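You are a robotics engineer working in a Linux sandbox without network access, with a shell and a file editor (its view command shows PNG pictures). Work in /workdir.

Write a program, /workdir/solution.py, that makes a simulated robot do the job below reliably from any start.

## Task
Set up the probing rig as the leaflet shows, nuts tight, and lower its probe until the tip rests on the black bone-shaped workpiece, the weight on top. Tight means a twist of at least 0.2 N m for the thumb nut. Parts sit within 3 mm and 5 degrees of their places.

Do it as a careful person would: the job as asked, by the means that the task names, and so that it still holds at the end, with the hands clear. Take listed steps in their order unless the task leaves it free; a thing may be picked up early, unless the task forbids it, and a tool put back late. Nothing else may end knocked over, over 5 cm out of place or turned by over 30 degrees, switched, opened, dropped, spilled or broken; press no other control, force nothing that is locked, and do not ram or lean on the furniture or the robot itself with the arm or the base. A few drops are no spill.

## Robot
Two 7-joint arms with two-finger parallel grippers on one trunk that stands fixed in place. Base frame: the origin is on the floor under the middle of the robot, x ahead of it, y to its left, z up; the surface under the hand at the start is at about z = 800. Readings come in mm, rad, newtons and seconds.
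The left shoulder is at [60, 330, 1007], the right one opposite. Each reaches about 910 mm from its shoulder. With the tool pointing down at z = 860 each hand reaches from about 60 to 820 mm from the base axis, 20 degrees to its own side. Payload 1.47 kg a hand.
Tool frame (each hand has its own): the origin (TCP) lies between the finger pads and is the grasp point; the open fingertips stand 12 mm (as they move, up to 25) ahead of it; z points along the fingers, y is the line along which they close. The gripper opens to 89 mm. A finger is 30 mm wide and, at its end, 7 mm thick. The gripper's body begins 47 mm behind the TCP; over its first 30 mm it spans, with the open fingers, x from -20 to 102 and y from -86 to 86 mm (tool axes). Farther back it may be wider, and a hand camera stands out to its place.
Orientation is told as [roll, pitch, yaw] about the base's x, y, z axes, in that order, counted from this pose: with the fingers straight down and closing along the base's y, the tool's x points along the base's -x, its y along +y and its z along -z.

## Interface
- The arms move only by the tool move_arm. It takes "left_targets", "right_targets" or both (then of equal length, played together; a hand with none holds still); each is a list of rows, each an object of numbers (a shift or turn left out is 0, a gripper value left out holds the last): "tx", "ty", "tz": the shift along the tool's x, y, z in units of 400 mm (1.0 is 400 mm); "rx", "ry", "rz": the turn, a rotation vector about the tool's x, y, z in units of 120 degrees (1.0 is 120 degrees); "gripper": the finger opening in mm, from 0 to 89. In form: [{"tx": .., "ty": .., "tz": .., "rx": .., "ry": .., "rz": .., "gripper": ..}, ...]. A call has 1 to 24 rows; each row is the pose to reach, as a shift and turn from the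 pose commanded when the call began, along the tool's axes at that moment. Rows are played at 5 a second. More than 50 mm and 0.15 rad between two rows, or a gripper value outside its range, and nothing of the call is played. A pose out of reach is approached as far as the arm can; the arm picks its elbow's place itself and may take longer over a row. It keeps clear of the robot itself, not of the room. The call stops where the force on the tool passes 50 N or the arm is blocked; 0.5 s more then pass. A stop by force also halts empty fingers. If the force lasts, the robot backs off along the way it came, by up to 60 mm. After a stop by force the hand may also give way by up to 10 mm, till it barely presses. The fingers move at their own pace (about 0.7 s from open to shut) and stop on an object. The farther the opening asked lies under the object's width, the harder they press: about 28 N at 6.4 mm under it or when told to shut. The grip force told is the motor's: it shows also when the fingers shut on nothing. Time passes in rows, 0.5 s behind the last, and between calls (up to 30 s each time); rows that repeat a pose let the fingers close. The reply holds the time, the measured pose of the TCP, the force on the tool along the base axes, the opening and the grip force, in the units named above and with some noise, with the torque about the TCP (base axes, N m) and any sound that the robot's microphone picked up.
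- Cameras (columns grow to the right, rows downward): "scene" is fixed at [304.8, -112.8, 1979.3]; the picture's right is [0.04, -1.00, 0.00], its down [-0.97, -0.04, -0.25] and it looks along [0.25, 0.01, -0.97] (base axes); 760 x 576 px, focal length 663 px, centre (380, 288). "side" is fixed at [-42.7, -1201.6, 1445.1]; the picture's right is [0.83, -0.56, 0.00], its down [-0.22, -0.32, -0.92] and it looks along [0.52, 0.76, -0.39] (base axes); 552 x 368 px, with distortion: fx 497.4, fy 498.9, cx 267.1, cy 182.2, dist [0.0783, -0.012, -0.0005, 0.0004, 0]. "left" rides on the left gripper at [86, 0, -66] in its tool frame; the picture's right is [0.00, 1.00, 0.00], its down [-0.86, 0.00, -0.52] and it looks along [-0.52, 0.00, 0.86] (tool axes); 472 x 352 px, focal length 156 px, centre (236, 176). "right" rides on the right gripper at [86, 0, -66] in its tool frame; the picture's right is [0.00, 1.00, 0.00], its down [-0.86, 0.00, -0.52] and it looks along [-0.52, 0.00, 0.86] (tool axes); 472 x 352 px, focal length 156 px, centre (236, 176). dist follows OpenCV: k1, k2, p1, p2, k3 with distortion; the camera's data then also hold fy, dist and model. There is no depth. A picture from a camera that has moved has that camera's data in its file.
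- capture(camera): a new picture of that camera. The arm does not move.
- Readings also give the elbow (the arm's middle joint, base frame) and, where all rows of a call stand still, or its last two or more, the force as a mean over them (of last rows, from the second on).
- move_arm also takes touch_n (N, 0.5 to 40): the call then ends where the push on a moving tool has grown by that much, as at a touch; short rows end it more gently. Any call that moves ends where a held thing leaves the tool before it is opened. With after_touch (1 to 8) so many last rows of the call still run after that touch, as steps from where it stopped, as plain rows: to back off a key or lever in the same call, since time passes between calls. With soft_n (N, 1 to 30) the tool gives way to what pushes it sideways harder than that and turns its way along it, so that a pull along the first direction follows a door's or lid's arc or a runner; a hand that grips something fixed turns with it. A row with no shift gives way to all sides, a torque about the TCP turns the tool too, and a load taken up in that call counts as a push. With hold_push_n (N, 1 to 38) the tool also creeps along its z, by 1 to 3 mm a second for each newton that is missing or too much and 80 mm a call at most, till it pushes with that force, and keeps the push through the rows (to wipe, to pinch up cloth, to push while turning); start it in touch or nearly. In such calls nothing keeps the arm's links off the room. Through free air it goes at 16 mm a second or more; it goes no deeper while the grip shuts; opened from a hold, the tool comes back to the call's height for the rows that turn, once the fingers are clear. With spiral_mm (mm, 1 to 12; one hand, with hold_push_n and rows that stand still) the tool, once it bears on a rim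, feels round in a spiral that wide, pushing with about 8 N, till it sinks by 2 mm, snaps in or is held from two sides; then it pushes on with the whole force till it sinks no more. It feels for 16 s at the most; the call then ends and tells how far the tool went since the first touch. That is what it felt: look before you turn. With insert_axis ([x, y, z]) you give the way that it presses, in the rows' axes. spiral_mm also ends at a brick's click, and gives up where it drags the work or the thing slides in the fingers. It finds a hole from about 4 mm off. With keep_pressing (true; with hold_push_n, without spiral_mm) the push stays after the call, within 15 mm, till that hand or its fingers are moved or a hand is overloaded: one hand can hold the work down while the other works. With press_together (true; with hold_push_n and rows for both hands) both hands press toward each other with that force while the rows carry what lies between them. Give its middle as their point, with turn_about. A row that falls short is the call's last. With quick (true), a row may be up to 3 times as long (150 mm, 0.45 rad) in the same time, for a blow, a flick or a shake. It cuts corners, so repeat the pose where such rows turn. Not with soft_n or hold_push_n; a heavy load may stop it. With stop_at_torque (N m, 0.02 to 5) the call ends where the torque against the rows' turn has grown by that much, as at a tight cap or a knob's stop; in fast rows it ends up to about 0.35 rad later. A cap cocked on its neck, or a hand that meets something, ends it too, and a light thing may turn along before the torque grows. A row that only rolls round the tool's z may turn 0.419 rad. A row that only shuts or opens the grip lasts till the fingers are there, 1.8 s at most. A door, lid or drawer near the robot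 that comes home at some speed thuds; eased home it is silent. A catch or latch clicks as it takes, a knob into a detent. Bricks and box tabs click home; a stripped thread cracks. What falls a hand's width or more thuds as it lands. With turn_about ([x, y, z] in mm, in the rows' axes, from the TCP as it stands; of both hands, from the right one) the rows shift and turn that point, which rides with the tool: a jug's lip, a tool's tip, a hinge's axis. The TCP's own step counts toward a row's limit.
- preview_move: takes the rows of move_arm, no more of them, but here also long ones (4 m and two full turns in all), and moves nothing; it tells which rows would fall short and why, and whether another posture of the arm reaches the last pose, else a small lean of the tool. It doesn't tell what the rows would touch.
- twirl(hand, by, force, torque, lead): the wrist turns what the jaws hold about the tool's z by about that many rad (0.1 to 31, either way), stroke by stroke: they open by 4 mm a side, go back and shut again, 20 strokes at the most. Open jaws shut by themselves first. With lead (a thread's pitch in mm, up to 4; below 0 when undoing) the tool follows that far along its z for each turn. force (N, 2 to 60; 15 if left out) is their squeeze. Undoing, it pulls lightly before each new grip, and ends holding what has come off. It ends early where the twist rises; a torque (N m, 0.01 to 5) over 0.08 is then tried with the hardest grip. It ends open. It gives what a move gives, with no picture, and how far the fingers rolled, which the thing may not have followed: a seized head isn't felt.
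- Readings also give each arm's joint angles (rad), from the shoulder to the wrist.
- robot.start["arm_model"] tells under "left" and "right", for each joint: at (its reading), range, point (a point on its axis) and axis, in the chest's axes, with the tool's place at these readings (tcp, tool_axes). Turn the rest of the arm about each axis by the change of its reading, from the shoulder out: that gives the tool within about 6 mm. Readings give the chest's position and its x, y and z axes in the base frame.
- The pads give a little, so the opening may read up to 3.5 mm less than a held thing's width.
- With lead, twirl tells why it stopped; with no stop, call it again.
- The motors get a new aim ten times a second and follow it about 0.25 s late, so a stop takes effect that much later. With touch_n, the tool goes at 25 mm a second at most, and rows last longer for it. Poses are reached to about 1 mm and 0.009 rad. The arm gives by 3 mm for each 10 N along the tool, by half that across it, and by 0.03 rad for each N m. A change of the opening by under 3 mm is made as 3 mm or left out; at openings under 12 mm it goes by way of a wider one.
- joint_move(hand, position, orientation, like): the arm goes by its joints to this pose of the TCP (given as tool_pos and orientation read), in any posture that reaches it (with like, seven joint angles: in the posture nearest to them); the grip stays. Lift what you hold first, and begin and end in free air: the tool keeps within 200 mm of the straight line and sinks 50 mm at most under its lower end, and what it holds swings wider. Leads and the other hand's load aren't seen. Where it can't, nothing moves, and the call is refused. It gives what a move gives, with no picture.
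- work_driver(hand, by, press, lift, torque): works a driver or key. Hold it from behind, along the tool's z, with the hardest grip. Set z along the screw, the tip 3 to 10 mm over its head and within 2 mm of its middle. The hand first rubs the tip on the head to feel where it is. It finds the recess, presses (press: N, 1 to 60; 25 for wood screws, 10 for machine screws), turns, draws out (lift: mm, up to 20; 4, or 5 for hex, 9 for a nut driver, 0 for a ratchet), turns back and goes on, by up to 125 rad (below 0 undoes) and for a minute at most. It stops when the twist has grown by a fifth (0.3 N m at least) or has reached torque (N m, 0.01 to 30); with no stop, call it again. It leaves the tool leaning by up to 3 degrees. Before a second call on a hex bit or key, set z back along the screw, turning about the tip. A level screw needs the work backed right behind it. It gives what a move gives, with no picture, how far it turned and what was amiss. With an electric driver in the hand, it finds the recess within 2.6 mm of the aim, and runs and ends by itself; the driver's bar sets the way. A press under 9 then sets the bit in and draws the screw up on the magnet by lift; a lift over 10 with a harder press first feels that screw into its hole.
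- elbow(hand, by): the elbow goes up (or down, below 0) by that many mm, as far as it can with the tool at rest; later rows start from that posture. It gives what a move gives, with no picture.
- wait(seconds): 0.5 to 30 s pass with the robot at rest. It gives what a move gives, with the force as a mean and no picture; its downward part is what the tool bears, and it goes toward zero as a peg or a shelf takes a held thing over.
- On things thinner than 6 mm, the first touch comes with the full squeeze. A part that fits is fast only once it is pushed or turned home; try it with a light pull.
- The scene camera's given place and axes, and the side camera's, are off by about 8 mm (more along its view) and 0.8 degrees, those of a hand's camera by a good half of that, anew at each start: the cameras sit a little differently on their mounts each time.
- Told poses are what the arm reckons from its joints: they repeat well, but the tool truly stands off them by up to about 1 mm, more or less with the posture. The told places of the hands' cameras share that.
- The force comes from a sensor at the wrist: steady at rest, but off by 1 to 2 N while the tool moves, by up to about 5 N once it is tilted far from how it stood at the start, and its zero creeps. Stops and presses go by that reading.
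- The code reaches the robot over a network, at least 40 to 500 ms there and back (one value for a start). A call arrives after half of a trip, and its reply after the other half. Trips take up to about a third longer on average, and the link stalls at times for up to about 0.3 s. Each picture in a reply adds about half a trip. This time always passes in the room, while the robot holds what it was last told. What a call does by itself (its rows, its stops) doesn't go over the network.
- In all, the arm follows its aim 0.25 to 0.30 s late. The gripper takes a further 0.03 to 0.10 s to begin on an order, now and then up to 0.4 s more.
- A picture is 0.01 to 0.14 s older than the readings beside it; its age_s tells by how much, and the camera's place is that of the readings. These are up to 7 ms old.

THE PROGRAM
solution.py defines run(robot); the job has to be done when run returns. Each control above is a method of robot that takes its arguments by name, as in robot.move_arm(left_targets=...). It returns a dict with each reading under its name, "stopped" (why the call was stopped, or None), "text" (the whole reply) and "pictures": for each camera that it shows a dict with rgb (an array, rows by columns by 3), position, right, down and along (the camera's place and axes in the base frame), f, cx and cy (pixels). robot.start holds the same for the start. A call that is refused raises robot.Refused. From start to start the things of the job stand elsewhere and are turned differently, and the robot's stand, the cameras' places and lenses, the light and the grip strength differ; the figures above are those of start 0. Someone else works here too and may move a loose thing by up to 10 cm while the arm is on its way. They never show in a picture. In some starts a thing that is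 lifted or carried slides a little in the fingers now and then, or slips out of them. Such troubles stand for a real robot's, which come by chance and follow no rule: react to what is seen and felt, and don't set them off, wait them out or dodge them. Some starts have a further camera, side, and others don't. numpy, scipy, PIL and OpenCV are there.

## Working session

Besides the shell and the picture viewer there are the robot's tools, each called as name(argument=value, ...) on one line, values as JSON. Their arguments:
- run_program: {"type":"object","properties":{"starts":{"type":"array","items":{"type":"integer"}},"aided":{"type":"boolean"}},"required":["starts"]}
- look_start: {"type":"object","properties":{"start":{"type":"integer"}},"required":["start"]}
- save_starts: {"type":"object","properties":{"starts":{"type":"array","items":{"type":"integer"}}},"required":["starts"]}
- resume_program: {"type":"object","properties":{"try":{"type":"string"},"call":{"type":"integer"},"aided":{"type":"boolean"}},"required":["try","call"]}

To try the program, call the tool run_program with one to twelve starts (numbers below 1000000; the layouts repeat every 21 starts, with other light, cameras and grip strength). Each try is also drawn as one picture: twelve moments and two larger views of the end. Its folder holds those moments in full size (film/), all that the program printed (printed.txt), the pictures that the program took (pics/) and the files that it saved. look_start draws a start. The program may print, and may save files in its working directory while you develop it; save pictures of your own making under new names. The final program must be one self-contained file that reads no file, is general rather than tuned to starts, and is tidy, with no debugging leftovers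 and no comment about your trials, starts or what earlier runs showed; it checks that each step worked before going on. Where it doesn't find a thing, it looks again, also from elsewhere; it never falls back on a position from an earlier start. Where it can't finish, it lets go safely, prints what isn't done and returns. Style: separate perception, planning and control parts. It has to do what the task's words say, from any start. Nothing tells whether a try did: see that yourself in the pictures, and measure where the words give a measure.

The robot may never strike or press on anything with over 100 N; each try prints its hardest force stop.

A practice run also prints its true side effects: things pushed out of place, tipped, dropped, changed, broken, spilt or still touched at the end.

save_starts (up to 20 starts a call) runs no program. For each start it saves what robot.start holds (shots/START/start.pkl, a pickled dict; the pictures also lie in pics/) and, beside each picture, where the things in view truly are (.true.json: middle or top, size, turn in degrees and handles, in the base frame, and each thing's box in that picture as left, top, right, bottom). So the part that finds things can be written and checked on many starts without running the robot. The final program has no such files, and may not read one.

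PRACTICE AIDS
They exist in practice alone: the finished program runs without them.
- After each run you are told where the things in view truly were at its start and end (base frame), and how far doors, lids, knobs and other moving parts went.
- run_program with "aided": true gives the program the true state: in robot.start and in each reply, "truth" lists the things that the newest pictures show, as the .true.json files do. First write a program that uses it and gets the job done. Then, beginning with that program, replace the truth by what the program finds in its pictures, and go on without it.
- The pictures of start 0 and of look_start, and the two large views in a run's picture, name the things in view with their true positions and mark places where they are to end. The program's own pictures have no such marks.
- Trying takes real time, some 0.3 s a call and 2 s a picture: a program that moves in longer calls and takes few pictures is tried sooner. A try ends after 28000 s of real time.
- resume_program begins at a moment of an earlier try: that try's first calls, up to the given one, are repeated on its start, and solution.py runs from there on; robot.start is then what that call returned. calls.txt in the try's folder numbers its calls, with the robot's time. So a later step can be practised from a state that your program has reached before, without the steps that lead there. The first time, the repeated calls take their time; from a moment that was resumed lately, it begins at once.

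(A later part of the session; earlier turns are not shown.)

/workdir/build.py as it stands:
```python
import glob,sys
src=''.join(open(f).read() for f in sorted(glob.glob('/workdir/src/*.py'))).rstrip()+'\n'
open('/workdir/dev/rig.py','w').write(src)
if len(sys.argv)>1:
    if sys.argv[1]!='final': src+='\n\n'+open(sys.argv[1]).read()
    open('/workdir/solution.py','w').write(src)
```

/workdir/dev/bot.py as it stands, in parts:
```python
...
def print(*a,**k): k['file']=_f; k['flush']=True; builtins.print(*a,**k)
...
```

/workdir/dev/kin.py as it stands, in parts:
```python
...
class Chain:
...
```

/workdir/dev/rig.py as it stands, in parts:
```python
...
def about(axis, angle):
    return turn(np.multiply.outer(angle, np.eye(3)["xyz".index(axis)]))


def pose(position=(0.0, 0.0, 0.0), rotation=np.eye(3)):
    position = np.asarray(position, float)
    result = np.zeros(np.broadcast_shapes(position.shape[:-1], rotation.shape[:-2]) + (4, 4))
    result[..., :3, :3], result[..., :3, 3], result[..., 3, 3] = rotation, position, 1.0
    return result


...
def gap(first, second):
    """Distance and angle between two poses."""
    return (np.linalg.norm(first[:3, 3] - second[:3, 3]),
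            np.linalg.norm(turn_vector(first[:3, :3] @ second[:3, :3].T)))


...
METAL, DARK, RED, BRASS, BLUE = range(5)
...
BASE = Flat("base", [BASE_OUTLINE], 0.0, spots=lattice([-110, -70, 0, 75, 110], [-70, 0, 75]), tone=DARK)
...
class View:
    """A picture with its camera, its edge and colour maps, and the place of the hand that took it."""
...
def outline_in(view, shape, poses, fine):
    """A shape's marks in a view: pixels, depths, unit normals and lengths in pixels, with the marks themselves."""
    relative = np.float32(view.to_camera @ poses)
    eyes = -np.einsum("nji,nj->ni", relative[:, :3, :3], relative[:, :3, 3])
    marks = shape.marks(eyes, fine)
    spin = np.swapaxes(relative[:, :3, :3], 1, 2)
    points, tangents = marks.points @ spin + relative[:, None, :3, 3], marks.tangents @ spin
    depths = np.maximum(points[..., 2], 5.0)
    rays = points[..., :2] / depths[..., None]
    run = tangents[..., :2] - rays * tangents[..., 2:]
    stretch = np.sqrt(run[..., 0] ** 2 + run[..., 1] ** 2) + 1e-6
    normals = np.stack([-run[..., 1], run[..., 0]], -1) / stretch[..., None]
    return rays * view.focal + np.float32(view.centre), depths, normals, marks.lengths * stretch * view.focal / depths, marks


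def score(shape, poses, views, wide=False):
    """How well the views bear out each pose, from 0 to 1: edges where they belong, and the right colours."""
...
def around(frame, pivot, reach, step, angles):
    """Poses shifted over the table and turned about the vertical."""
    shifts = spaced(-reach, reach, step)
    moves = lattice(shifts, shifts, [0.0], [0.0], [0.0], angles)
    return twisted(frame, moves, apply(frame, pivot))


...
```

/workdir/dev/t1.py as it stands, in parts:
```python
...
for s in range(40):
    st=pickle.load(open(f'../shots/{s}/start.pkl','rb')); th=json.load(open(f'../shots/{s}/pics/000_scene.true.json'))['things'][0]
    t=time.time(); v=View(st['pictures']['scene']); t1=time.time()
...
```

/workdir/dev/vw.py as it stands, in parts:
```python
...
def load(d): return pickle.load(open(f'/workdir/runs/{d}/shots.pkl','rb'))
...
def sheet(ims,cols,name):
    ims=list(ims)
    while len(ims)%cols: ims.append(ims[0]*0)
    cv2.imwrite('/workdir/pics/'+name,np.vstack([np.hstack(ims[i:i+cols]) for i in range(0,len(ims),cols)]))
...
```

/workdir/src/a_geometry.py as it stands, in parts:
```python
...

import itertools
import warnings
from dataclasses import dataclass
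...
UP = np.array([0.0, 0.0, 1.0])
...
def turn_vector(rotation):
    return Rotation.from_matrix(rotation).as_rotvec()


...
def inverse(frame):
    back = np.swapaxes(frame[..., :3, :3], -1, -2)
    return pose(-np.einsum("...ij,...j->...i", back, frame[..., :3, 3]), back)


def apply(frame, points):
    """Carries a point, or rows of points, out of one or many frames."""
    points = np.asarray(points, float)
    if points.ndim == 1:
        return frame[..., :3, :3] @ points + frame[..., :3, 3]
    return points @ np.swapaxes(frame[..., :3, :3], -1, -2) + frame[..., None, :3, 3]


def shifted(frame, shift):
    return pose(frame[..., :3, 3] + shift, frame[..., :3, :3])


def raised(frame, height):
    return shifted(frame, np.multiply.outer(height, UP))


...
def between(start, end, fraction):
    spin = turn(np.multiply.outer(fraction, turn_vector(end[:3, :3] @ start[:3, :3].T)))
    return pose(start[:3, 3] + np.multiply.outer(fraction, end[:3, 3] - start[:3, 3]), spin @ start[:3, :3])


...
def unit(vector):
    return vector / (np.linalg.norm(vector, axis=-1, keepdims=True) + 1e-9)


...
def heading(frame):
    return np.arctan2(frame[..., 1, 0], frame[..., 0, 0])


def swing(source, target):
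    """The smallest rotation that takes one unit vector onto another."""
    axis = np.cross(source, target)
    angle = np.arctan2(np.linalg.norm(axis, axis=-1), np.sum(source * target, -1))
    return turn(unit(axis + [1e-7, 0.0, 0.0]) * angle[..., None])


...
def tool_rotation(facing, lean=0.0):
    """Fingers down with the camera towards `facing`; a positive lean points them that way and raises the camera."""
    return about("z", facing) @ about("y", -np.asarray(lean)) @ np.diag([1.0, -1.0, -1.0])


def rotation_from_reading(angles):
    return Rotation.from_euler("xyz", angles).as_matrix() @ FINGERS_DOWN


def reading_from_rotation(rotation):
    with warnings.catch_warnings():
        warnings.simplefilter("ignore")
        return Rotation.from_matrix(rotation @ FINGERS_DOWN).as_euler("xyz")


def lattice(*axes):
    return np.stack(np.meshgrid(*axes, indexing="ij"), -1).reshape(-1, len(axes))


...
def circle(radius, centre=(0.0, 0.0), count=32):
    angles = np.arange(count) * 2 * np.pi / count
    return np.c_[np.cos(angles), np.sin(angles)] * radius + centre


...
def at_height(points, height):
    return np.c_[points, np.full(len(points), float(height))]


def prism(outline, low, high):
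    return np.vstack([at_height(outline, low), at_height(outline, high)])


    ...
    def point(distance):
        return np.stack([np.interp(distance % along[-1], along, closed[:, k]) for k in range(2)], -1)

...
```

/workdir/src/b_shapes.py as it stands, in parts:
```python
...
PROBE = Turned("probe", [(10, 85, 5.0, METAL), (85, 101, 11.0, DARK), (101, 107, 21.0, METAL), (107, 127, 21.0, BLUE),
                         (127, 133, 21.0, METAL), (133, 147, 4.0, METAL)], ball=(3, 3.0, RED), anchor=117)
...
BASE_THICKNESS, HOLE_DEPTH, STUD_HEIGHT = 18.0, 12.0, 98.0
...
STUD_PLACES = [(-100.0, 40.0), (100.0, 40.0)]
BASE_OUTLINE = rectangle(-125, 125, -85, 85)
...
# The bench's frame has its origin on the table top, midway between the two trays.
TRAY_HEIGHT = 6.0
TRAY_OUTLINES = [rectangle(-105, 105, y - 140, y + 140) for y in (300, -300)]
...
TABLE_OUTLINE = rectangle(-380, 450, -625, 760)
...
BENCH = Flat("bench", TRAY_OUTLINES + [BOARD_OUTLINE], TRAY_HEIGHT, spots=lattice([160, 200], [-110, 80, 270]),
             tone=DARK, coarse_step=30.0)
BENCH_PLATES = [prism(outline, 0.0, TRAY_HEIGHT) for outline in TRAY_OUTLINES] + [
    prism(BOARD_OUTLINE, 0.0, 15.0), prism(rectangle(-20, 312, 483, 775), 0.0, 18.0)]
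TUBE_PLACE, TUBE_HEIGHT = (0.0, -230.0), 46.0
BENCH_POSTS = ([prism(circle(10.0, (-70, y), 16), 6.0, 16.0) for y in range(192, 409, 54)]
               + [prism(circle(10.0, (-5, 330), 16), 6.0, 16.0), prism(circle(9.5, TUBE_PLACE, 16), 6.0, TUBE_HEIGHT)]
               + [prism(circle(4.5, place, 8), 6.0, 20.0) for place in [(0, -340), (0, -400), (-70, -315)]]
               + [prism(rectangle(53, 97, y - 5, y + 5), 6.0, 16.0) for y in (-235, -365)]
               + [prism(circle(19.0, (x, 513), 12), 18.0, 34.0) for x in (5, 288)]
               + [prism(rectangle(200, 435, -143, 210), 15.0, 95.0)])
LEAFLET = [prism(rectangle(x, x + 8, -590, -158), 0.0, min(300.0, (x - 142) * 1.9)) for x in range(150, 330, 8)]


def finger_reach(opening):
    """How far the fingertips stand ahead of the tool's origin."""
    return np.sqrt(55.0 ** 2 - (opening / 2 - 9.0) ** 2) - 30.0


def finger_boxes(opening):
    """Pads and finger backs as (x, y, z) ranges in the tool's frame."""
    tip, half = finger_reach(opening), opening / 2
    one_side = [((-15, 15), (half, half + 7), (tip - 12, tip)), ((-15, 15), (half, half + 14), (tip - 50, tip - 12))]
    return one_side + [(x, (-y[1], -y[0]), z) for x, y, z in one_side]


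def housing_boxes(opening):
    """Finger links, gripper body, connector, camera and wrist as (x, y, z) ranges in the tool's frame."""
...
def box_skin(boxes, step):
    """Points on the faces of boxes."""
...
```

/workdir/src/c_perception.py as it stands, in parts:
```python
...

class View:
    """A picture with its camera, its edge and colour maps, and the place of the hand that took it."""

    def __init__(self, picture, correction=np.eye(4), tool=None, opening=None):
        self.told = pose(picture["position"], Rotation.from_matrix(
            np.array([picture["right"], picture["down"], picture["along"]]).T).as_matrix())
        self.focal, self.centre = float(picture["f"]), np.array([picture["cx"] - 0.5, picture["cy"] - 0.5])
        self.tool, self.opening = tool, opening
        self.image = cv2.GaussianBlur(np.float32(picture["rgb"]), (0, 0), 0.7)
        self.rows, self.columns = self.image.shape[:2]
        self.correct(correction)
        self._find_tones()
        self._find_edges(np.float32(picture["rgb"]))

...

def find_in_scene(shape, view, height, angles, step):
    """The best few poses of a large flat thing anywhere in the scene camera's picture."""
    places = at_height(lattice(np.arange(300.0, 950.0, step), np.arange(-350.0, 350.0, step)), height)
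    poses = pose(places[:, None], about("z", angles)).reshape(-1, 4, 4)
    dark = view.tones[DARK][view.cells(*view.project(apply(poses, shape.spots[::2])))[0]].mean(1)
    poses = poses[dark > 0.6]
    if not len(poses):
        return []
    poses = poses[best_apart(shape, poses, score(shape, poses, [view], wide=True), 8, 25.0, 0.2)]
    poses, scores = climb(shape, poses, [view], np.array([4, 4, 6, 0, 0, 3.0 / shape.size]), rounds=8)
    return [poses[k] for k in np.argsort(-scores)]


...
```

View /workdir/pics/a.png

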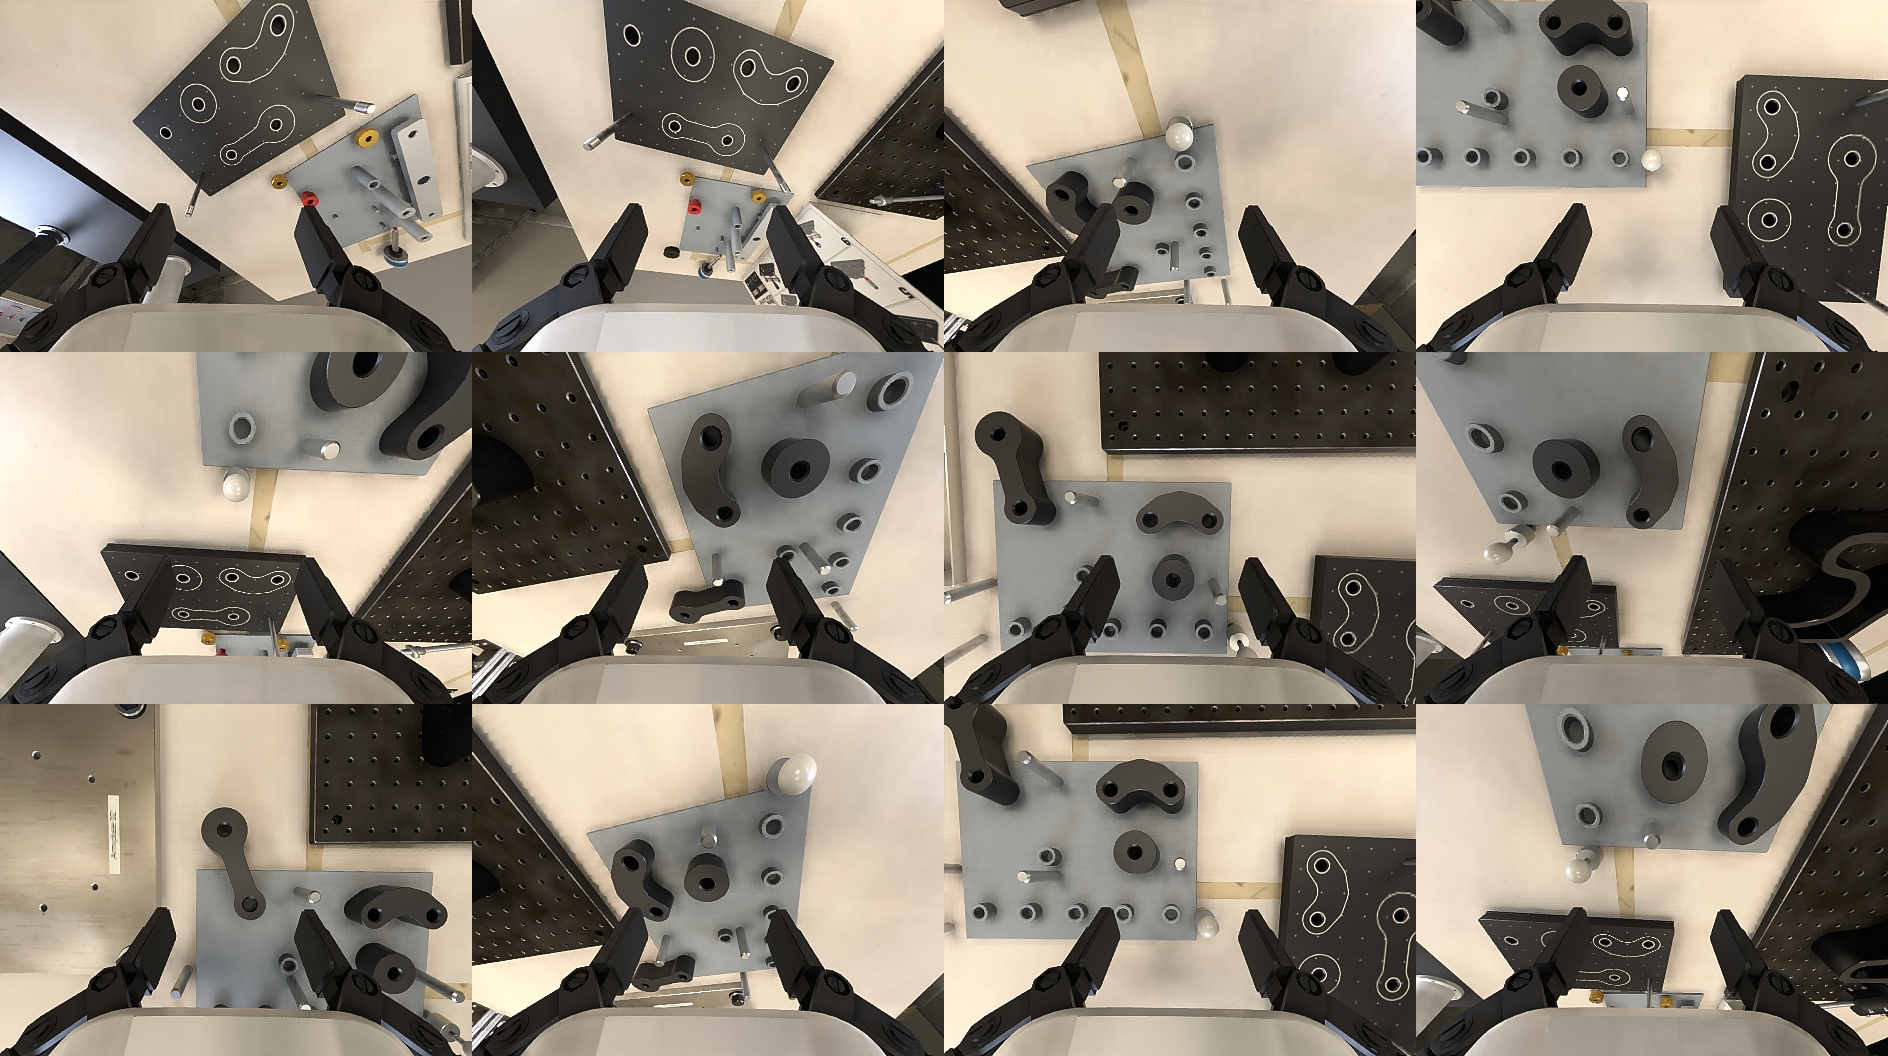

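View /workdir/pics/leaf.png

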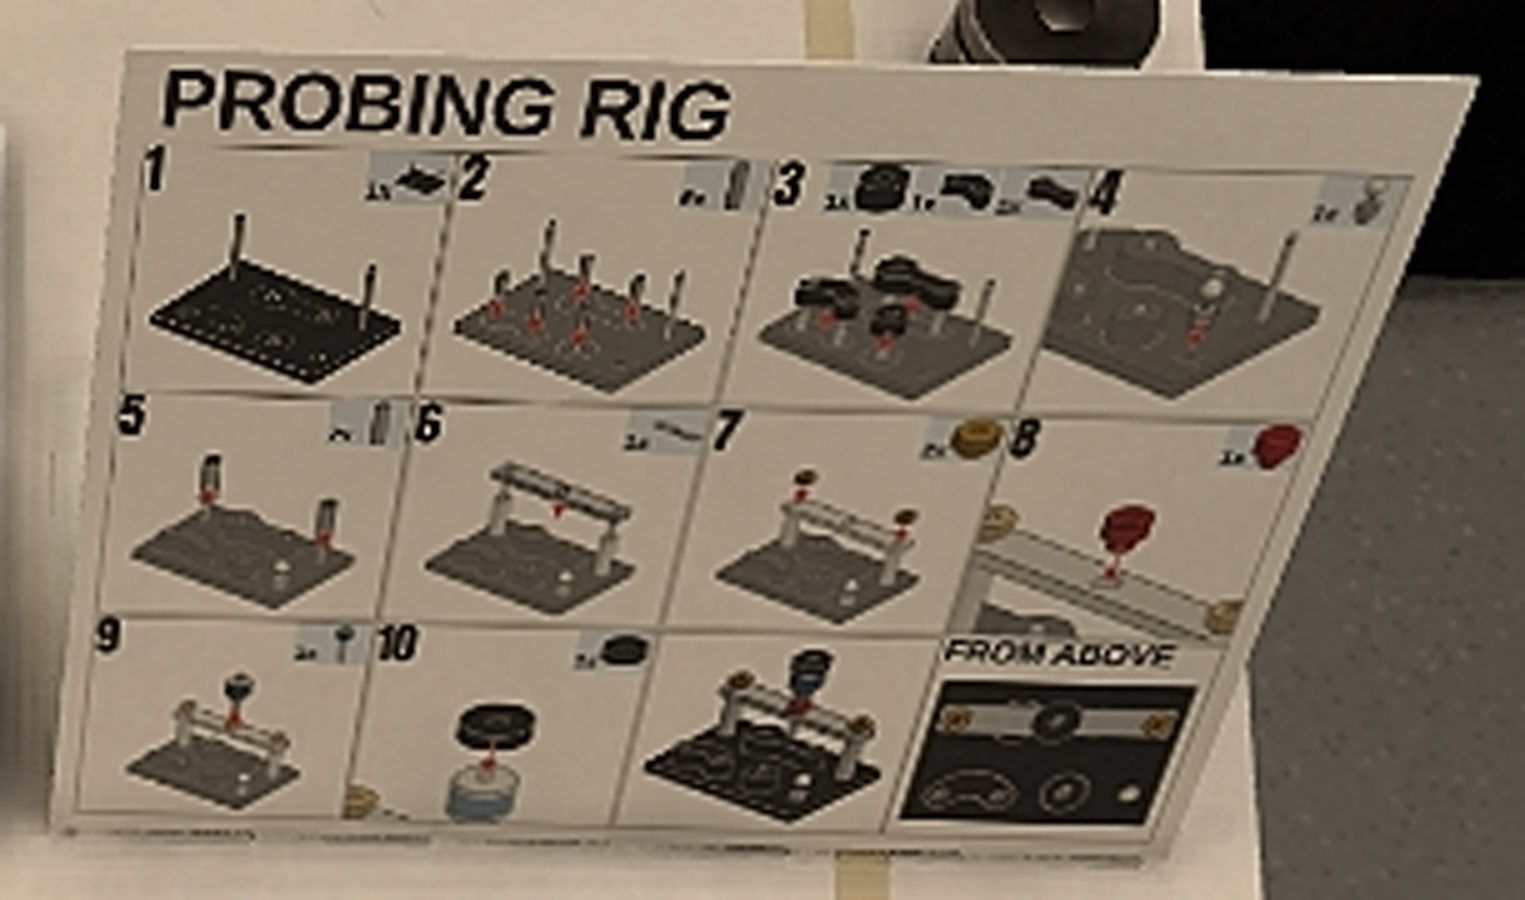

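```bash
cd /workdir; python3 - <<'E'
import pickle,numpy as np
np.set_printoptions(precision=3,suppress=True,linewidth=200)
st=pickle.load(open('shots/0/start.pkl','rb'))
print(st.keys()); 
for h in ('left','right'):
    m=st['arm_model'][h]
    for k in m: print(h,k,np.array(m[k]).tolist())
print({k:v for k,v in st['pictures']['left'].items() if k!='rgb'})
E
cat runs/006_start21/log.txt | cut -c1-400 | sed -n 12,40p
```

```text
dict_keys(['stopped', 'text', 't', 'left_tool_pos', 'left_orientation', 'left_contact_force', 'left_wrist_torque', 'left_width', 'left_grasp_force', 'left_joint angles', 'left_elbow', 'right_tool_pos', 'right_orientation', 'right_contact_force', 'right_wrist_torque', 'right_width', 'right_grasp_force', 'right_joint angles', 'right_elbow', 'chest position', 'chest axes', 'pictures', 'arm_model'])
left at [0.82345, -0.21939, -0.16319, 1.65143, -0.03595, 1.70746, -2.48203]
left range [[-3.05433, 3.05433], [-2.02458, 2.05949], [-3.05433, 3.05433], [-0.05236, 3.15905], [-3.05433, 3.05433], [-1.65806, 3.10669], [-3.05433, 3.05433]]
left point [[60.0, 330.0, 0.0], [60.0, 330.0, 0.0], [16.6, 376.8, 286.0], [57.3, 345.5, 297.3], [318.9, 146.3, 420.4], [318.9, 146.3, 420.4], [379.0, 99.8, 323.3]]
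left axis [[0.0, 0.0, -1.0], [0.7335, 0.6797, 0.0], [0.148, -0.1596, -0.976], [0.6159, 0.787, -0.0354], [-0.7832, 0.6068, -0.1354], [0.6124, 0.7905, 0.0002], [0.0004, -0.0006, 1.0]]
left slides [False, False, False, False, False, False, False]
left tcp [378.9, 99.9, 173.5]
left tool_axes [[-1.0, -0.0004, 0.0004], [-0.0004, 1.0, 0.0006], [-0.0004, 0.0006, -1.0]]
right at [1.07861, -0.52814, -0.40474, 2.019, -0.19984, 1.61373, -2.42618]
right range [[-3.05433, 3.05433], [-2.02458, 2.05949], [-3.05433, 3.05433], [-0.05236, 3.15905], [-3.05433, 3.05433], [-1.65806, 3.10669], [-3.05433, 3.05433]]
right point [[60.0, -330.0, 0.0], [60.0, -330.0, 0.0], [-9.8, -460.1, 253.1], [28.1, -433.2, 277.4], [294.1, -222.5, 368.1], [294.1, -222.5, 368.1], [351.4, -172.6, 271.1]]
right axis [[0.0, 0.0, 1.0], [-0.8813, 0.4726, 0.0], [-0.2381, -0.4441, 0.8638], [-0.6493, 0.7342, 0.1984], [0.7541, 0.6553, 0.0432], [-0.6559, 0.7548, 0.0], [0.0001, 0.0002, -1.0]]
right slides [False, False, False, False, False, False, False]
right tcp [351.5, -172.6, 121.3]
right tool_axes [[-1.0, 0.0, -0.0001], [0.0, 1.0, 0.0002], [0.0001, 0.0002, -1.0]]
{'position': array([ 293.5,   99. , 1246.8]), 'right': array([0.   , 1.   , 0.001]), 'down': array([ 0.855, -0.001,  0.518]), 'along': array([ 0.518,  0.001, -0.855]), 'f': 156.2, 'cx': 236.0, 'cy': 176.0, 'age_s': 0.025}
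jm right 22.2 [299.8, -480.5, 1079.7] [-0.002, 0.002, -3.14] F [0.2, 0.3, 0.0] w 29.6 0.0 q [-0.578, -0.665, 0.01, 2.297, 0.009, 1.51, -0.571] None
   want [ 300. -480. 1080.] [-0.56 -0.66 -0.    2.3   0.    1.51 -0.56] 0.65
jm left 25.7 [429.9, 150.2, 950.2] [0.005, 0.002, 2.536] F [-0.3, 0.1, -0.1] w 88.9 0.1 q [0.44, -0.175, 0.01, 2.279, 0.007, 1.035, -0.159] None
   want [430. 150. 950.] [ 0.45 -0.17 -0.    2.28  0.    1.04 -0.15] 0.86
grip left 27.5 [429.8, 150.3, 949.9] [0.0, 0.003, 2.541] F [-0.3, 0.1, -0.1] w 0.0 22.9 q [0.438, -0.176, 0.014, 2.283, 0.002, 1.031, -0.15] None
go left 29.0 [430.5, 149.5, 835.6] [0.0, -0.004, 2.541] F [-0.2, 0.1, 0.0] w 0.0 22.9 q [0.431, 0.026, 0.023, 2.429, -0.002, 0.689, -0.147] None
go left 31.3 [429.6, 150.3, 824.2] [0.0, -0.002, 2.541] F [0.0, 0.0, 0.3] w 0.0 23.2 q [0.431, 0.049, 0.023, 2.443, -0.002, 0.653, -0.145] stopped in row 8 (left hand): the force on the tool changed by as much as was asked; the commanded pose now lies on the row's line, as far along as the tool got
t: 31.3
left_tool_pos: [429.6, 150.3, 824.2]
left_orientation: [0.0, -0.002, 2.541]
left_contact_force: [0.0, 0.0, 0.3]
left_wrist_torque: [0.0, -0.01, 0.01]
left_width: 0.0
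left_grasp_force: 23.2
left_joint angles: [0.431, 0.049, 0.023, 2.443, -0.002, 0.653, -0.145]
left_elbow: [119.9, 301.2, 1297.0]
right_tool_pos: [300.1, -480.0, 1079.7]
right_orientation: [-0.002, 0.002, -3.138]
right_contact_force: [0.0, 0.0, 0.3]
right_wrist_torque: [-0.01, 0.0, 0.01]
right_width: 29.6
right_grasp_force: 0.0
right_joint angles: [-0.576, -0.665, 0.01, 2.297, 0.009, 1.51, -0.571]
right_elbow: [-57.0, -254.1, 1269.9]
left joints allow a turn about the tool's z of: [2.793, -3.142]
chest position: [0.1, 0.1, 1006.9]
chest axes: [[1.0, 0.0, 0.0], [0.0, 1.0, 0.0], [0.0, 0.0, 1.0]]
stopped in row 8 (left hand): the force on the tool changed by as much as was asked; the commanded pose now lies on the row's line, as far along as the tool got
[-0.09, 0.13, 0.26] [429.6, 150.3, 824.2]
```

```bash
cd /workdir; python3 build.py; cd dev; cat > t1b.py <<'E'
from rig import *
import pickle,json
from vw import sheet
ims=[]
for s in (29,36,39):
    st=pickle.load(open(f'../shots/{s}/start.pkl','rb')); th=json.load(open(f'../shots/{s}/pics/000_scene.true.json'))['things'][0]
    v=View(st['pictures']['scene'])
    T=pose([*th['centre'][:2],818],about('z',np.radians(th['yaw'])))
    P=around(T,np.zeros(3),30,2,np.radians([-1,0,1])); sc=score(BASE,P,[v]); print(s,sc.max(),P[sc.argmax()][:3,3]-T[:3,3])
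    ims.append(st['pictures']['scene']['rgb'][...,::-1]); ims.append(np.uint8(v.tones[DARK].reshape(v.rows,v.columns,1).repeat(3,2)*255))
sheet([cv2.resize(i,None,fx=.7,fy=.7) for i in ims[::2]+ims[1::2]],3,'a.png')
E
python3 t1b.py
```

```text
29 0.31382856 [ -4. -16.   0.]
36 0.35883063 [-10.  -4.   0.]
39 0.30189255 [10. 24.  0.]
```

View /workdir/pics/a.png

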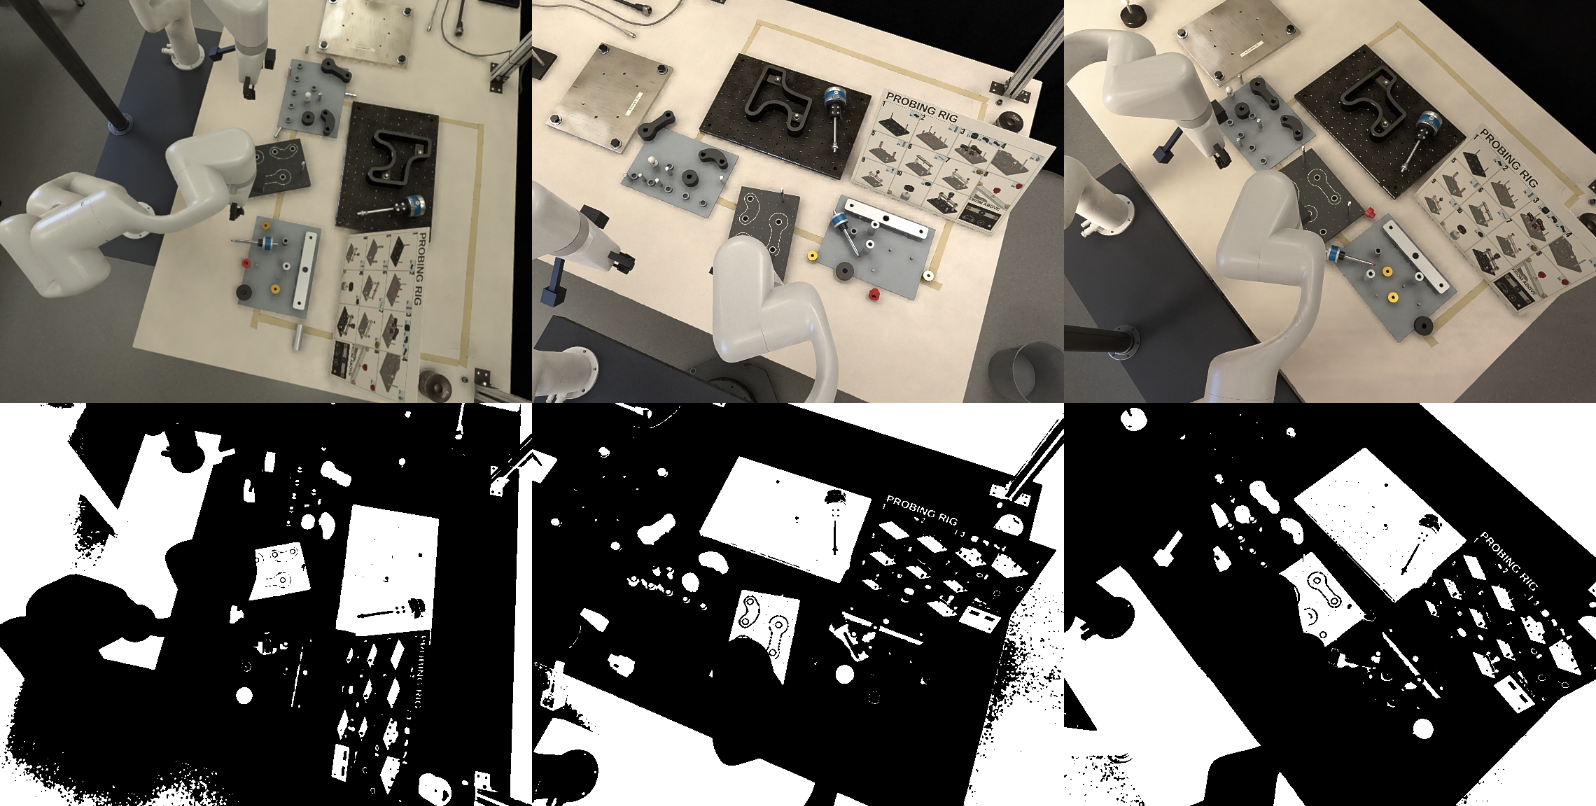

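```bash
cd /workdir
cat > src/d_planning.py <<'E'
# ======================================================================================================================
# Planning
# ======================================================================================================================


class Arm:
    """The kinematics of one arm, worked out for many postures at once."""

    def __init__(self, start, hand):
        model = start["arm_model"][hand]
        chest = pose(start["chest position"], rotation_from_axes(start["chest axes"]))
        self.zero = np.array(model["at"])
        self.low, self.high = np.transpose(model["range"]) + [[0.06], [-0.06]]
        self.low[3] = 0.55
        self.points, self.axes = apply(chest, model["point"]), unit(np.array(model["axis"]) @ chest[:3, :3].T)
        self.tool = chest @ pose(model["tcp"], rotation_from_axes(model["tool_axes"]))
        self.shoulder = self.points[0]
        self.crosses = np.cross(np.eye(3), self.axes[:, None])

    def forward(self, joints):
        """The tool's poses, and a point on each joint's axis with that axis."""
        change = (joints - self.zero)[..., None, None]
        spins = np.eye(3) + np.sin(change) * self.crosses + (1 - np.cos(change)) * (self.crosses @ self.crosses)
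        rotation, shift, points, axes = np.tile(np.eye(3), (len(joints), 1, 1)), 0.0, [], []
        for k in range(7):
            points.append(rotation @ self.points[k] + shift)
            axes.append(rotation @ self.axes[k])
            rotation = rotation @ spins[:, k]
            shift = points[k] - rotation @ self.points[k]
        return pose(shift, rotation) @ self.tool, np.stack(points, 1), np.stack(axes, 1)

    def solve(self, tools, near=None):
        """Postures for the tool poses, and how awkward each is (infinite where there is none)."""
        joints = self._guess(tools) if near is None else np.tile(near, (len(tools), 1)) if near.ndim == 1 else near
        steps = 24 if near is None else 12
        for step in range(steps + 1):
            reached, points, axes = self.forward(joints)
            error = np.c_[(tools[:, :3, 3] - reached[:, :3, 3]) / 300,
                          np.cross(reached[:, :3, :3], tools[:, :3, :3], axis=1).sum(2) / 2]
            if step == steps:
                break
            effect = np.concatenate([np.cross(axes, reached[:, None, :3, 3] - points) / 300, axes], 2)
            effect[:, 2] *= 0.5
            pull = -joints * [0, 0, 1.0, 0, 0.05, 0, 0] * (near is None and step < steps - 8)
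            wanted = error - np.einsum("nji,nj->ni", effect, pull)
            damping = np.eye(6) * (2e-4 + 0.02 * np.sum(error ** 2, 1))[:, None, None]
            change = pull + (effect @ np.linalg.solve(np.swapaxes(effect, 1, 2) @ effect + damping, wanted[..., None]))[..., 0]
            change[:, 2] *= 0.5
            joints = joints + change * np.minimum(1.0, 0.5 / (np.abs(change).max(1, keepdims=True) + 1e-9))
            if near is None:
                joints[:, 6] = (joints[:, 6] + np.pi) % (2 * np.pi) - np.pi
            joints[:, :6] = np.clip(joints[:, :6], self.low[:6], self.high[:6])
        size = np.abs(joints)
        awkward = (5.0 * np.maximum(1.05 - joints[:, 3], 0.0) + 5.0 * np.maximum(joints[:, 3] - 2.75, 0.0)
                   + 0.12 * size[:, 6] + 3.0 * np.maximum(size[:, 6] - 2.5, 0.0) + 0.5 * size[:, 2]
                   + 0.4 * size[:, 4] * np.exp(-joints[:, 5] ** 2) + 3.0 * np.maximum(size[:, 4] - 2.2, 0.0))
        aligned = np.sum(reached[:, :3, :3] * tools[:, :3, :3], (1, 2)) > 2.9
        exact = aligned & (np.linalg.norm(error, axis=1) < 3e-3) & (size[:, 6] < self.high[6])
        return joints, np.where(exact, awkward, np.inf)

    def _guess(self, tools):
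        outward = tools[:, :3, 3] - 200.0 * tools[:, :3, 2] - self.shoulder
        joints = np.tile([0.0, 0.2, 0.0, 1.8, 0.0, 1.0, 0.0], (len(tools), 1))
        joints[:, 0] = np.sign(self.axes[0, 2]) * np.arctan2(outward[:, 1], outward[:, 0])
        reached = self.forward(joints)[0]
        rest = np.swapaxes(swing(reached[:, :3, 2], tools[:, :3, 2]) @ reached[:, :3, :3], 1, 2) @ tools[:, :3, :3]
        joints[:, 6] = np.sign(self.axes[6] @ self.tool[:3, 2]) * heading(rest)
        return joints

    def forearm(self, joints):
        """Points under the wrist and the forearm."""
        points = self.forward(joints)[1]
        spine = points[:, 5:6] + np.array([0.0, 0.15, 0.3, 0.5])[:, None] * (points[:, 3:4] - points[:, 5:6])
        rim = np.vstack([at_height(circle(60.0, count=8), -45.0), [[0.0, 0.0, -70.0]]])
        return (spine[:, :, None] + rim).reshape(len(joints), -1, 3)


class Terrain:
    """A height map of convex pieces on the table."""

    CELL, CORNER, SHAPE = 1.5, np.array([100.0, -800.0]), (640, 1120)

    def __init__(self, floor, pieces):
        self.floor = floor
        self.maps = {0.0: np.full(self.SHAPE, floor, np.float32)}
        for piece in sorted(pieces, key=lambda corners: corners[:, 2].max()):
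            cells = np.int32(np.rint((piece[:, 1::-1] - self.CORNER[::-1]) / self.CELL * 16))
            cv2.fillConvexPoly(self.maps[0.0], cv2.convexHull(cells), float(piece[:, 2].max()), shift=4)

    def height(self, points, margin=0.0):
        """The greatest height within `margin` of each point."""
        if margin not in self.maps:
            reach = np.arange(-int(margin / self.CELL), int(margin / self.CELL) + 1) * self.CELL
            self.maps[margin] = cv2.dilate(self.maps[0.0], np.uint8(np.hypot(*np.meshgrid(reach, reach)) <= margin))
        row, column = (np.clip((points[..., k] - self.CORNER[k]) / self.CELL + 0.5, 0, self.SHAPE[k] - 1).astype(np.int32)
                       for k in range(2))
        return self.maps[margin].ravel()[row * self.SHAPE[1] + column]

    def headroom(self, points, margin):
        """How far each set of points stays above everything within `margin` of it."""
        return np.min(points[..., 2] - self.height(points, margin), -1)


@functools.cache
def hand_skin(opening):
    """Points on the fingers and on the rest of the hand, in the tool's frame."""
    return np.float32(box_skin(finger_boxes(opening), 6.5)), np.float32(box_skin(housing_boxes(opening), 13.0))


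def crowding(terrain, tools, opening):
    """A cost for how near the hand comes to things at each pose; infinite where it would touch."""
    fingers, housing = hand_skin(round(opening))
    cost, left = np.full(len(tools), np.inf), np.arange(len(tools))
    tools = np.float32(tools)
    left = left[terrain.headroom(apply(tools, np.vstack([fingers[::9], housing[::9]])), 1.5) > 0.0]
    for price, finger_margin, housing_margin, housing_room in ((3.0, 1.5, 6.0, 4.0), (1.0, 3.0, 9.0, 7.0),
                                                               (0.3, 4.5, 13.5, 11.0), (0.0, 6.0, 19.5, 16.0)):
        left = left[terrain.headroom(apply(tools[left], fingers), finger_margin) > 1.2]
        left = left[terrain.headroom(apply(tools[left], housing), housing_margin) > housing_room]
        cost[left] = price
    return cost


def travel_room(terrain, tools, opening, load=()):
    """How far the hand and its load stay above the things round them."""
    points = np.vstack([*(skin[::2] for skin in hand_skin(round(opening))), np.reshape(load, (-1, 3))])
    return terrain.headroom(apply(tools, points), 19.5)


def plan_route(arm, terrain, start, goal, opening, load=()):
    """Postures to pass through, the last being the goal, so that straight moves of the joints stay clear."""
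    def clear(route):
        path = np.vstack([np.linspace(a, b, int(np.abs(b - a).max() / 0.02) + 2)
                          for a, b in itertools.pairwise([start] + route)])
        tools = arm.forward(path)[0]
        room = np.minimum(travel_room(terrain, tools, opening, load), terrain.headroom(arm.forearm(path), 19.5))
        from_ends = np.minimum(*(np.linalg.norm(tools[:, :3, 3] - tools[k, :3, 3], axis=1) for k in (0, -1)))
        return np.all(room > np.minimum(min(room[0], room[-1], 12.0) - 4.0 + 0.2 * from_ends, 35.0))

    def lifted(joints, height):
        tool = arm.forward(joints[None])[0]
        inward = unit((arm.shoulder - tool[0, :3, 3]) * [1, 1, 0])
        postures, costs = arm.solve(shifted(tool, height * UP + np.outer([0.0, 0.4, 0.8, 1.3], height * inward)), joints)
        return [postures[np.argmax(costs < 3.0)]] if np.any(costs < 3.0) else []

    if clear([goal]):
        return [goal]
    for height in (50.0, 100.0, 170.0):
        leave, arrive = lifted(start, height), lifted(goal, height)
        for route in (leave + [goal], arrive + [goal], leave + arrive + [goal]):
            if clear(route):
                return route
    for height in (50.0, 100.0, 170.0):
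        leave, arrive = lifted(start, height), lifted(goal, height)
        folded = [np.r_[joints[0], -0.4, 0.0, 1.75, joints[4:]] for joints in (start, goal)]
        for route in (leave + folded + arrive + [goal], folded + [goal]):
            if clear(route):
                return route
    return None


def plan_view(arm, terrain, target, facing, distance, lean=0.0, opening=89.0):
    """A tool pose and posture from which the hand's camera sees the target well, or None."""
    options = lattice(np.radians([0, -20, 20, -45, 45, -75, 75, -110, 110]), np.radians([0, 12, 24, 36, -10]),
                      [0.0, 30.0, 60.0, 100.0, 150.0])
    rotations = tool_rotation(facing + options[:, 0], lean + options[:, 1])
    offsets = CAMERA_PLACE + np.outer(distance + options[:, 2], [-0.34, 0.0, 0.94])
    tools = pose(target - np.einsum("nij,nj->ni", rotations, offsets), rotations)
    free = np.flatnonzero(travel_room(terrain, tools, opening) > 15.0)
    if not len(free):
        return None
    joints, costs = arm.solve(tools[free])
    costs = 0.5 * costs + np.abs(options[free]) @ [1.0, 1.5, 0.015]
    costs[terrain.headroom(arm.forearm(joints), 19.5) < 20.0] = np.inf
    best = np.argmin(costs)
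    return (tools[free[best]], joints[best]) if np.isfinite(costs[best]) else None


E
python3 - <<'E'
import re
p='/workdir/src/a_geometry.py'; s=open(p).read()
s=s.replace("import itertools\n","import functools\nimport itertools\n")
s=s.replace('''def rotation_from_reading(''','''def rotation_from_axes(axes):
    return Rotation.from_matrix(np.transpose(axes)).as_matrix()


def rotation_from_reading(''')
open(p,'w').write(s)
p='/workdir/src/b_shapes.py'; s=open(p).read()
s=s.replace('''def finger_reach(''','''CAMERA_PLACE = np.array([86.0, 0.0, -66.0])


def finger_reach(''').replace('''range(150, 330, 8)]


CAMERA''','''range(150, 330, 8)]

CAMERA''')
open(p,'w').write(s)
E
python3 build.py; cd dev; cat > t2.py <<'E'
from rig import *
import pickle,time,kin
np.set_printoptions(precision=2,suppress=True,linewidth=200)
st=pickle.load(open('../shots/0/start.pkl','rb'))
for h,sg in(('left',1),('right',-1)):
    arm=Arm(st,h); ch=kin.Chain(st,h)
    r=np.random.default_rng(0); N=1000
    T=pose(np.c_[r.uniform(400,800,N),sg*r.uniform(-150,550,N),r.uniform(820,1000,N)],tool_rotation(r.uniform(-3.14,3.14,N),r.uniform(-1.2,1.5,N)*(r.random(N)<.6)))
    t=time.time(); q,c=arm.solve(T); print(time.time()-t,np.isfinite(c).mean())
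    ref=[ch.ik(x) for x in T[:300]]; ok=np.array([x is not None for x in ref]); print(ok.mean(),(ok&~np.isfinite(c[:300])).sum(),(~ok&np.isfinite(c[:300])).sum())
    for i in np.flatnonzero(ok&~np.isfinite(c[:300]))[:8]: print(T[i,:3,3],T[i,:3,2],ref[i],q[i])
    f=np.isfinite(c); print(np.percentile(np.abs(q[f]),[50,90,99],axis=0),np.percentile(c[f],[10,50,90]))
    t=time.time(); q2,c2=arm.solve(raised(T[f],70),q[f]); print(time.time()-t,np.isfinite(c2).mean())
print(len(hand_skin(30)[0]),len(hand_skin(30)[1]))
E
python3 t2.py
```

```text
0.07544946670532227 0.703
0.6866666666666666 4 0
[552.31 295.46 940.73] [ 0.87 -0.28 -0.4 ] [ 0.02 -0.16 -0.    2.56  2.53  0.48  0.43] [ 1.96 -1.96 -1.18  2.62  0.7  -1.43  0.8 ]
[752.04 413.22 942.92] [ 0.  0. -1.] [-0.12  1.04  0.    0.53  0.    1.57 -1.85] [-0.12  1.03  0.    0.55  0.    1.57 -1.85]
[766.13 -88.14 920.37] [ 0.72  0.25 -0.65] [ 0.7   1.23 -0.    0.53 -0.86  1.04 -1.78] [ 0.7   1.23 -0.02  0.55 -0.84  1.04 -1.78]
[728.44 281.76 860.02] [ 0.  0. -1.] [ 0.07  0.81  0.    1.16  0.    1.17 -3.  ] [ 0.07  0.81  0.    1.16  0.    1.17 -3.  ]
[[0.33 0.43 0.   1.74 0.07 1.08 1.57]
 [0.76 0.88 0.01 2.4  1.26 1.55 2.6 ]
 [1.03 1.11 0.03 2.75 2.14 2.13 2.93]] [0.05 0.27 1.25]
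0.02682638168334961 0.9374110953058321
0.07887935638427734 0.707
0.7066666666666667 1 0
[ 752.04 -413.22  942.92] [ 0.  0. -1.] [-0.12  1.04 -0.    0.53  0.    1.57  1.61] [-0.12  1.04 -0.    0.55  0.    1.57  1.61]
[[0.33 0.43 0.   1.75 0.07 1.07 1.52]
 [0.74 0.9  0.01 2.42 1.23 1.53 2.66]
 [1.   1.15 0.03 2.67 2.19 2.2  2.96]] [0.06 0.27 1.41]
0.03233838081359863 0.9349363507779349
356 1220
```

```bash
cd /workdir; cat > src/e_control.py <<'E'
# ======================================================================================================================
# Control
# ======================================================================================================================


class Setback(Exception):
    """A step did not work out; the job looks again and makes a new try."""


class Hand:
    """One arm with its gripper and camera."""

    def __init__(self, robot, name):
        self.robot, self.name, self.reply = robot, name, robot.start
        self.arm = Arm(robot.start, name)
        self.aim = self.tool
        self.mount = inverse(self.tool) @ told_camera(robot.start["pictures"][name])
        self.seat = np.eye(4)
        self.rest = pose([300.0, np.sign(self.arm.shoulder[1]) * 480.0, 1080.0], tool_rotation(0.0))

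    def read(self, quantity):
        return np.array(self.reply[f"{self.name}_{quantity}"], float)

    @property
    def tool(self):
        return pose(self.read("tool_pos"), rotation_from_reading(self.read("orientation")))

    @property
    def joints(self):
        return self.read("joint angles")

    @property
    def opening(self):
        return float(self.read("width"))

    def call(self, control, aim, **arguments):
        """Makes a call and keeps track of the commanded pose; tells why the call stopped early, if it did."""
        try:
            self.reply = getattr(self.robot, control)(**arguments)
        except self.robot.Refused as refusal:
            raise Setback(f"{control} was refused: {refusal}") from refusal
        stopped = self.reply["stopped"]
        distance, angle = gap(aim, self.tool)
        self.aim = self.tool if stopped or distance > 2.5 or angle > 0.025 else aim
        return stopped

    def play(self, poses, openings=None, **options):
        rows = []
        for k, step in enumerate(inverse(self.aim) @ np.array(poses)):
            values = np.r_[step[:3, 3] / 400.0, turn_vector(step[:3, :3]) / np.radians(120.0)]
            rows.append(dict(zip(("tx", "ty", "tz", "rx", "ry", "rz"), values.tolist())))
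            if openings is not None:
                rows[-1]["gripper"] = float(openings[k])
        return self.call("move_arm", poses[-1], **{f"{self.name}_targets": rows}, **options)

    def line(self, target, step=25.0, **options):
        """Moves straight to a pose, in rows of about `step` mm."""
        distance, angle = gap(self.aim, target)
        count = int(np.clip(np.ceil(max(distance / step, angle / 0.1)), 1, 24))
        return self.play(between(self.aim, target, np.arange(1, count + 1) / count), **options)

    def grip(self, opening):
        self.play([self.aim] * 2, [opening] * 2)

    def wait(self, seconds=0.5):
        self.call("wait", self.aim, seconds=seconds)

    def travel(self, terrain, tool, joints, load=()):
        """Goes through free air to a pose in the given posture."""
        route = plan_route(self.arm, terrain, self.joints, joints, self.opening, load)
        if route is None:
            raise Setback("there is no clear way for the arm")
        for posture, target in zip(route, [*self.arm.forward(np.array(route))[0][:-1], tool]):
            stopped = self.call("joint_move", target, hand=self.name, position=target[:3, 3].tolist(),
                                orientation=reading_from_rotation(target[:3, :3]).tolist(), like=posture.tolist())
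            if stopped:
                raise Setback(f"the arm stopped on its way: {stopped}")

    def park(self, terrain):
        if gap(self.tool, self.rest)[0] > 20.0:
            self.travel(terrain, self.rest, self.arm.solve(self.rest[None])[0][0])

    def look(self):
        self.wait()
        picture = self.robot.capture(camera=self.name)["pictures"][self.name]
        return View(picture, self.seat, told_camera(picture) @ inverse(self.mount), self.opening)

    def look_at(self, terrain, target, facing, distance, lean=0.0):
        """Takes the camera to where it sees the target and gives that view, or None where it cannot."""
        vantage = plan_view(self.arm, terrain, target, facing, distance, lean, self.opening)
        if vantage is None:
            return None
        self.travel(terrain, *vantage)
        return self.look()

    def outward(self, point):
        """The direction from the shoulder to a point."""
        return np.arctan2(*(point - self.arm.shoulder)[1::-1])


E
python3 - <<'E'
p='/workdir/src/c_perception.py'; s=open(p).read()
s=s.replace('''class View:''','''def told_camera(picture):
    return pose(picture["position"], rotation_from_axes([picture["right"], picture["down"], picture["along"]]))


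class View:''',1)
s=s.replace('''        self.told = pose(picture["position"], Rotation.from_matrix(
            np.array([picture["right"], picture["down"], picture["along"]]).T).as_matrix())
''','''        self.told = told_camera(picture)
''')
s=s.replace('''def find_in_scene(shape, view, height, angles, step):
    """The best few poses of a large flat thing anywhere in the scene camera's picture."""
    places = at_height(lattice(np.arange(300.0, 950.0, step), np.arange(-350.0, 350.0, step)), height)
    poses = pose(places[:, None], about("z", angles)).reshape(-1, 4, 4)
''','''def find_in_scene(shape, view, places, angles):
    """The best few poses of a large flat thing in the scene camera's picture."""
    poses = pose(places[:, None], about("z", angles)).reshape(-1, 4, 4)
''')
open(p,'w').write(s)
E
cat > src/f_job.py <<'E'
# ======================================================================================================================
# The job
# ======================================================================================================================


class World:
    """What is known of the bench, the base and the parts."""

    def __init__(self):
        self.bench = self.base = None
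        self.loose, self.placed = [], []
        self.surveyed = False

    @property
    def table(self):
        return self.base[2, 3] - BASE_THICKNESS

    def fixtures(self):
        base = [prism(BASE_OUTLINE, -BASE_THICKNESS, 0.0)] + [
            prism(circle(4.0, place, 8), low, low + STUD_HEIGHT / 7) for place in STUD_PLACES
            for low in np.arange(7) * STUD_HEIGHT / 7]
        return ([apply(self.bench, piece) for piece in BENCH_PLATES + BENCH_POSTS + LEAFLET]
                + [apply(self.base, piece) for piece in base])

    def terrain(self, without=None):
        pieces = self.fixtures() + [piece for part in self.loose + self.placed if part is not without
                                    for piece in part.pieces()]
        if not self.surveyed:
            pieces += [apply(self.bench, prism(TABLE_OUTLINE, 0.0, 85.0)),
                       apply(self.bench, prism(circle(45.0, TUBE_PLACE), 0.0, TRAY_HEIGHT + PROBE.height))]
        return Terrain(self.table, pieces)


class Job:
    def __init__(self, robot):
        self.robot, self.world = robot, World()
        self.hands = [Hand(robot, "left"), Hand(robot, "right")]
        self.views = []

    def take_bearings(self):
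        world = self.world
        for hand in self.hands:
            hand.park(Terrain(TABLE_LEVEL + 170.0, []))
        scene = View(self.robot.capture(camera="scene")["pictures"]["scene"])
        places = lattice(np.arange(450.0, 850.0, 6.0), np.arange(-250.0, 250.0, 6.0), [TABLE_LEVEL])
        world.bench = find_in_scene(BENCH, scene, places, np.radians(np.arange(-9.0, 9.1, 1.5)))[0]
        places = lattice(np.arange(-280.0, 60.0, 6.0), np.arange(-200.0, 200.0, 6.0), [BASE_THICKNESS])
        world.base = find_in_scene(BASE, scene, apply(world.bench, places), np.radians(np.arange(0.0, 180.0, 3.0)))[0]
        world.base[2, 3] = TABLE_LEVEL + BASE_THICKNESS
        world.bench[2, 3] = TABLE_LEVEL
        for hand in self.hands:
            terrain = world.terrain()
            centre = world.base[:3, 3]
            for facing, distance, lean in ((0, 260, 0.3), (-2.2, 190, 0.0), (-1.2, 190, 0.5), (0.0, 190, 0.0),
                                           (1.2, 190, 0.5), (2.2, 190, 0.0)):
                hand.look_at(terrain, centre, hand.outward(centre) + facing, distance, lean)
            side = np.sign(hand.arm.shoulder[1])
            for k, (x, y) in enumerate([(-110, 190), (-10, 190), (85, 190), (85, 330), (-10, 330), (-110, 330),
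                                        (-110, 470), (-10, 470), (85, 470)]):
                target = apply(world.bench, [x, side * y, 10.0])
                hand.look_at(terrain, target, hand.outward(target) + (1.0 if k % 2 else -1.0), 180.0, 0.1)
            hand.park(terrain)


def run(robot):
    Job(robot).take_bearings()
E
sed -i 's/^TRAY_HEIGHT = 6.0/TABLE_LEVEL, TRAY_HEIGHT = 800.0, 6.0/' src/b_shapes.py
cat > dev/epi_rec.py <<'E'
_real_run = run
def run(robot):
    import pickle,time,traceback
    log=open('log.txt','w'); shots=[]
    class Rec:
        Refused=robot.Refused; start=robot.start; last=robot.start
        def __getattr__(s,name):
            def f(**k):
                t=time.time(); r=getattr(robot,name)(**k)
                if name=='capture':
                    h=k['camera']; p=dict(r['pictures'][h]); p.update(hand=h,truth=r.get('truth'))
                    if h!='scene': p.update(T=pose(s.last[h+'_tool_pos'],rotation_from_reading(s.last[h+'_orientation'])),width=s.last[h+'_width'],q=s.last[h+'_joint angles'])
                    shots.append(p)
                else:
                    Rec.last=r
                    if name=='joint_move': h=k['hand']; print(r['t'],h,np.round(k['position']),np.round(k['like'],2),np.round(np.subtract(r[h+'_joint angles'],k['like']),2),r['stopped'],file=log,flush=True)
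                return r
            return f
    try: _real_run(Rec())
    except Exception: traceback.print_exc()
    pickle.dump(shots,open('shots.pkl','wb')); pickle.dump({k:v for k,v in robot.start.items()},open('start.pkl','wb'))
E
python3 build.py dev/epi_rec.py; df -h /workdir | tail -1
```

```text
/dev/vda        252G  1.7G   80G   3% /
```

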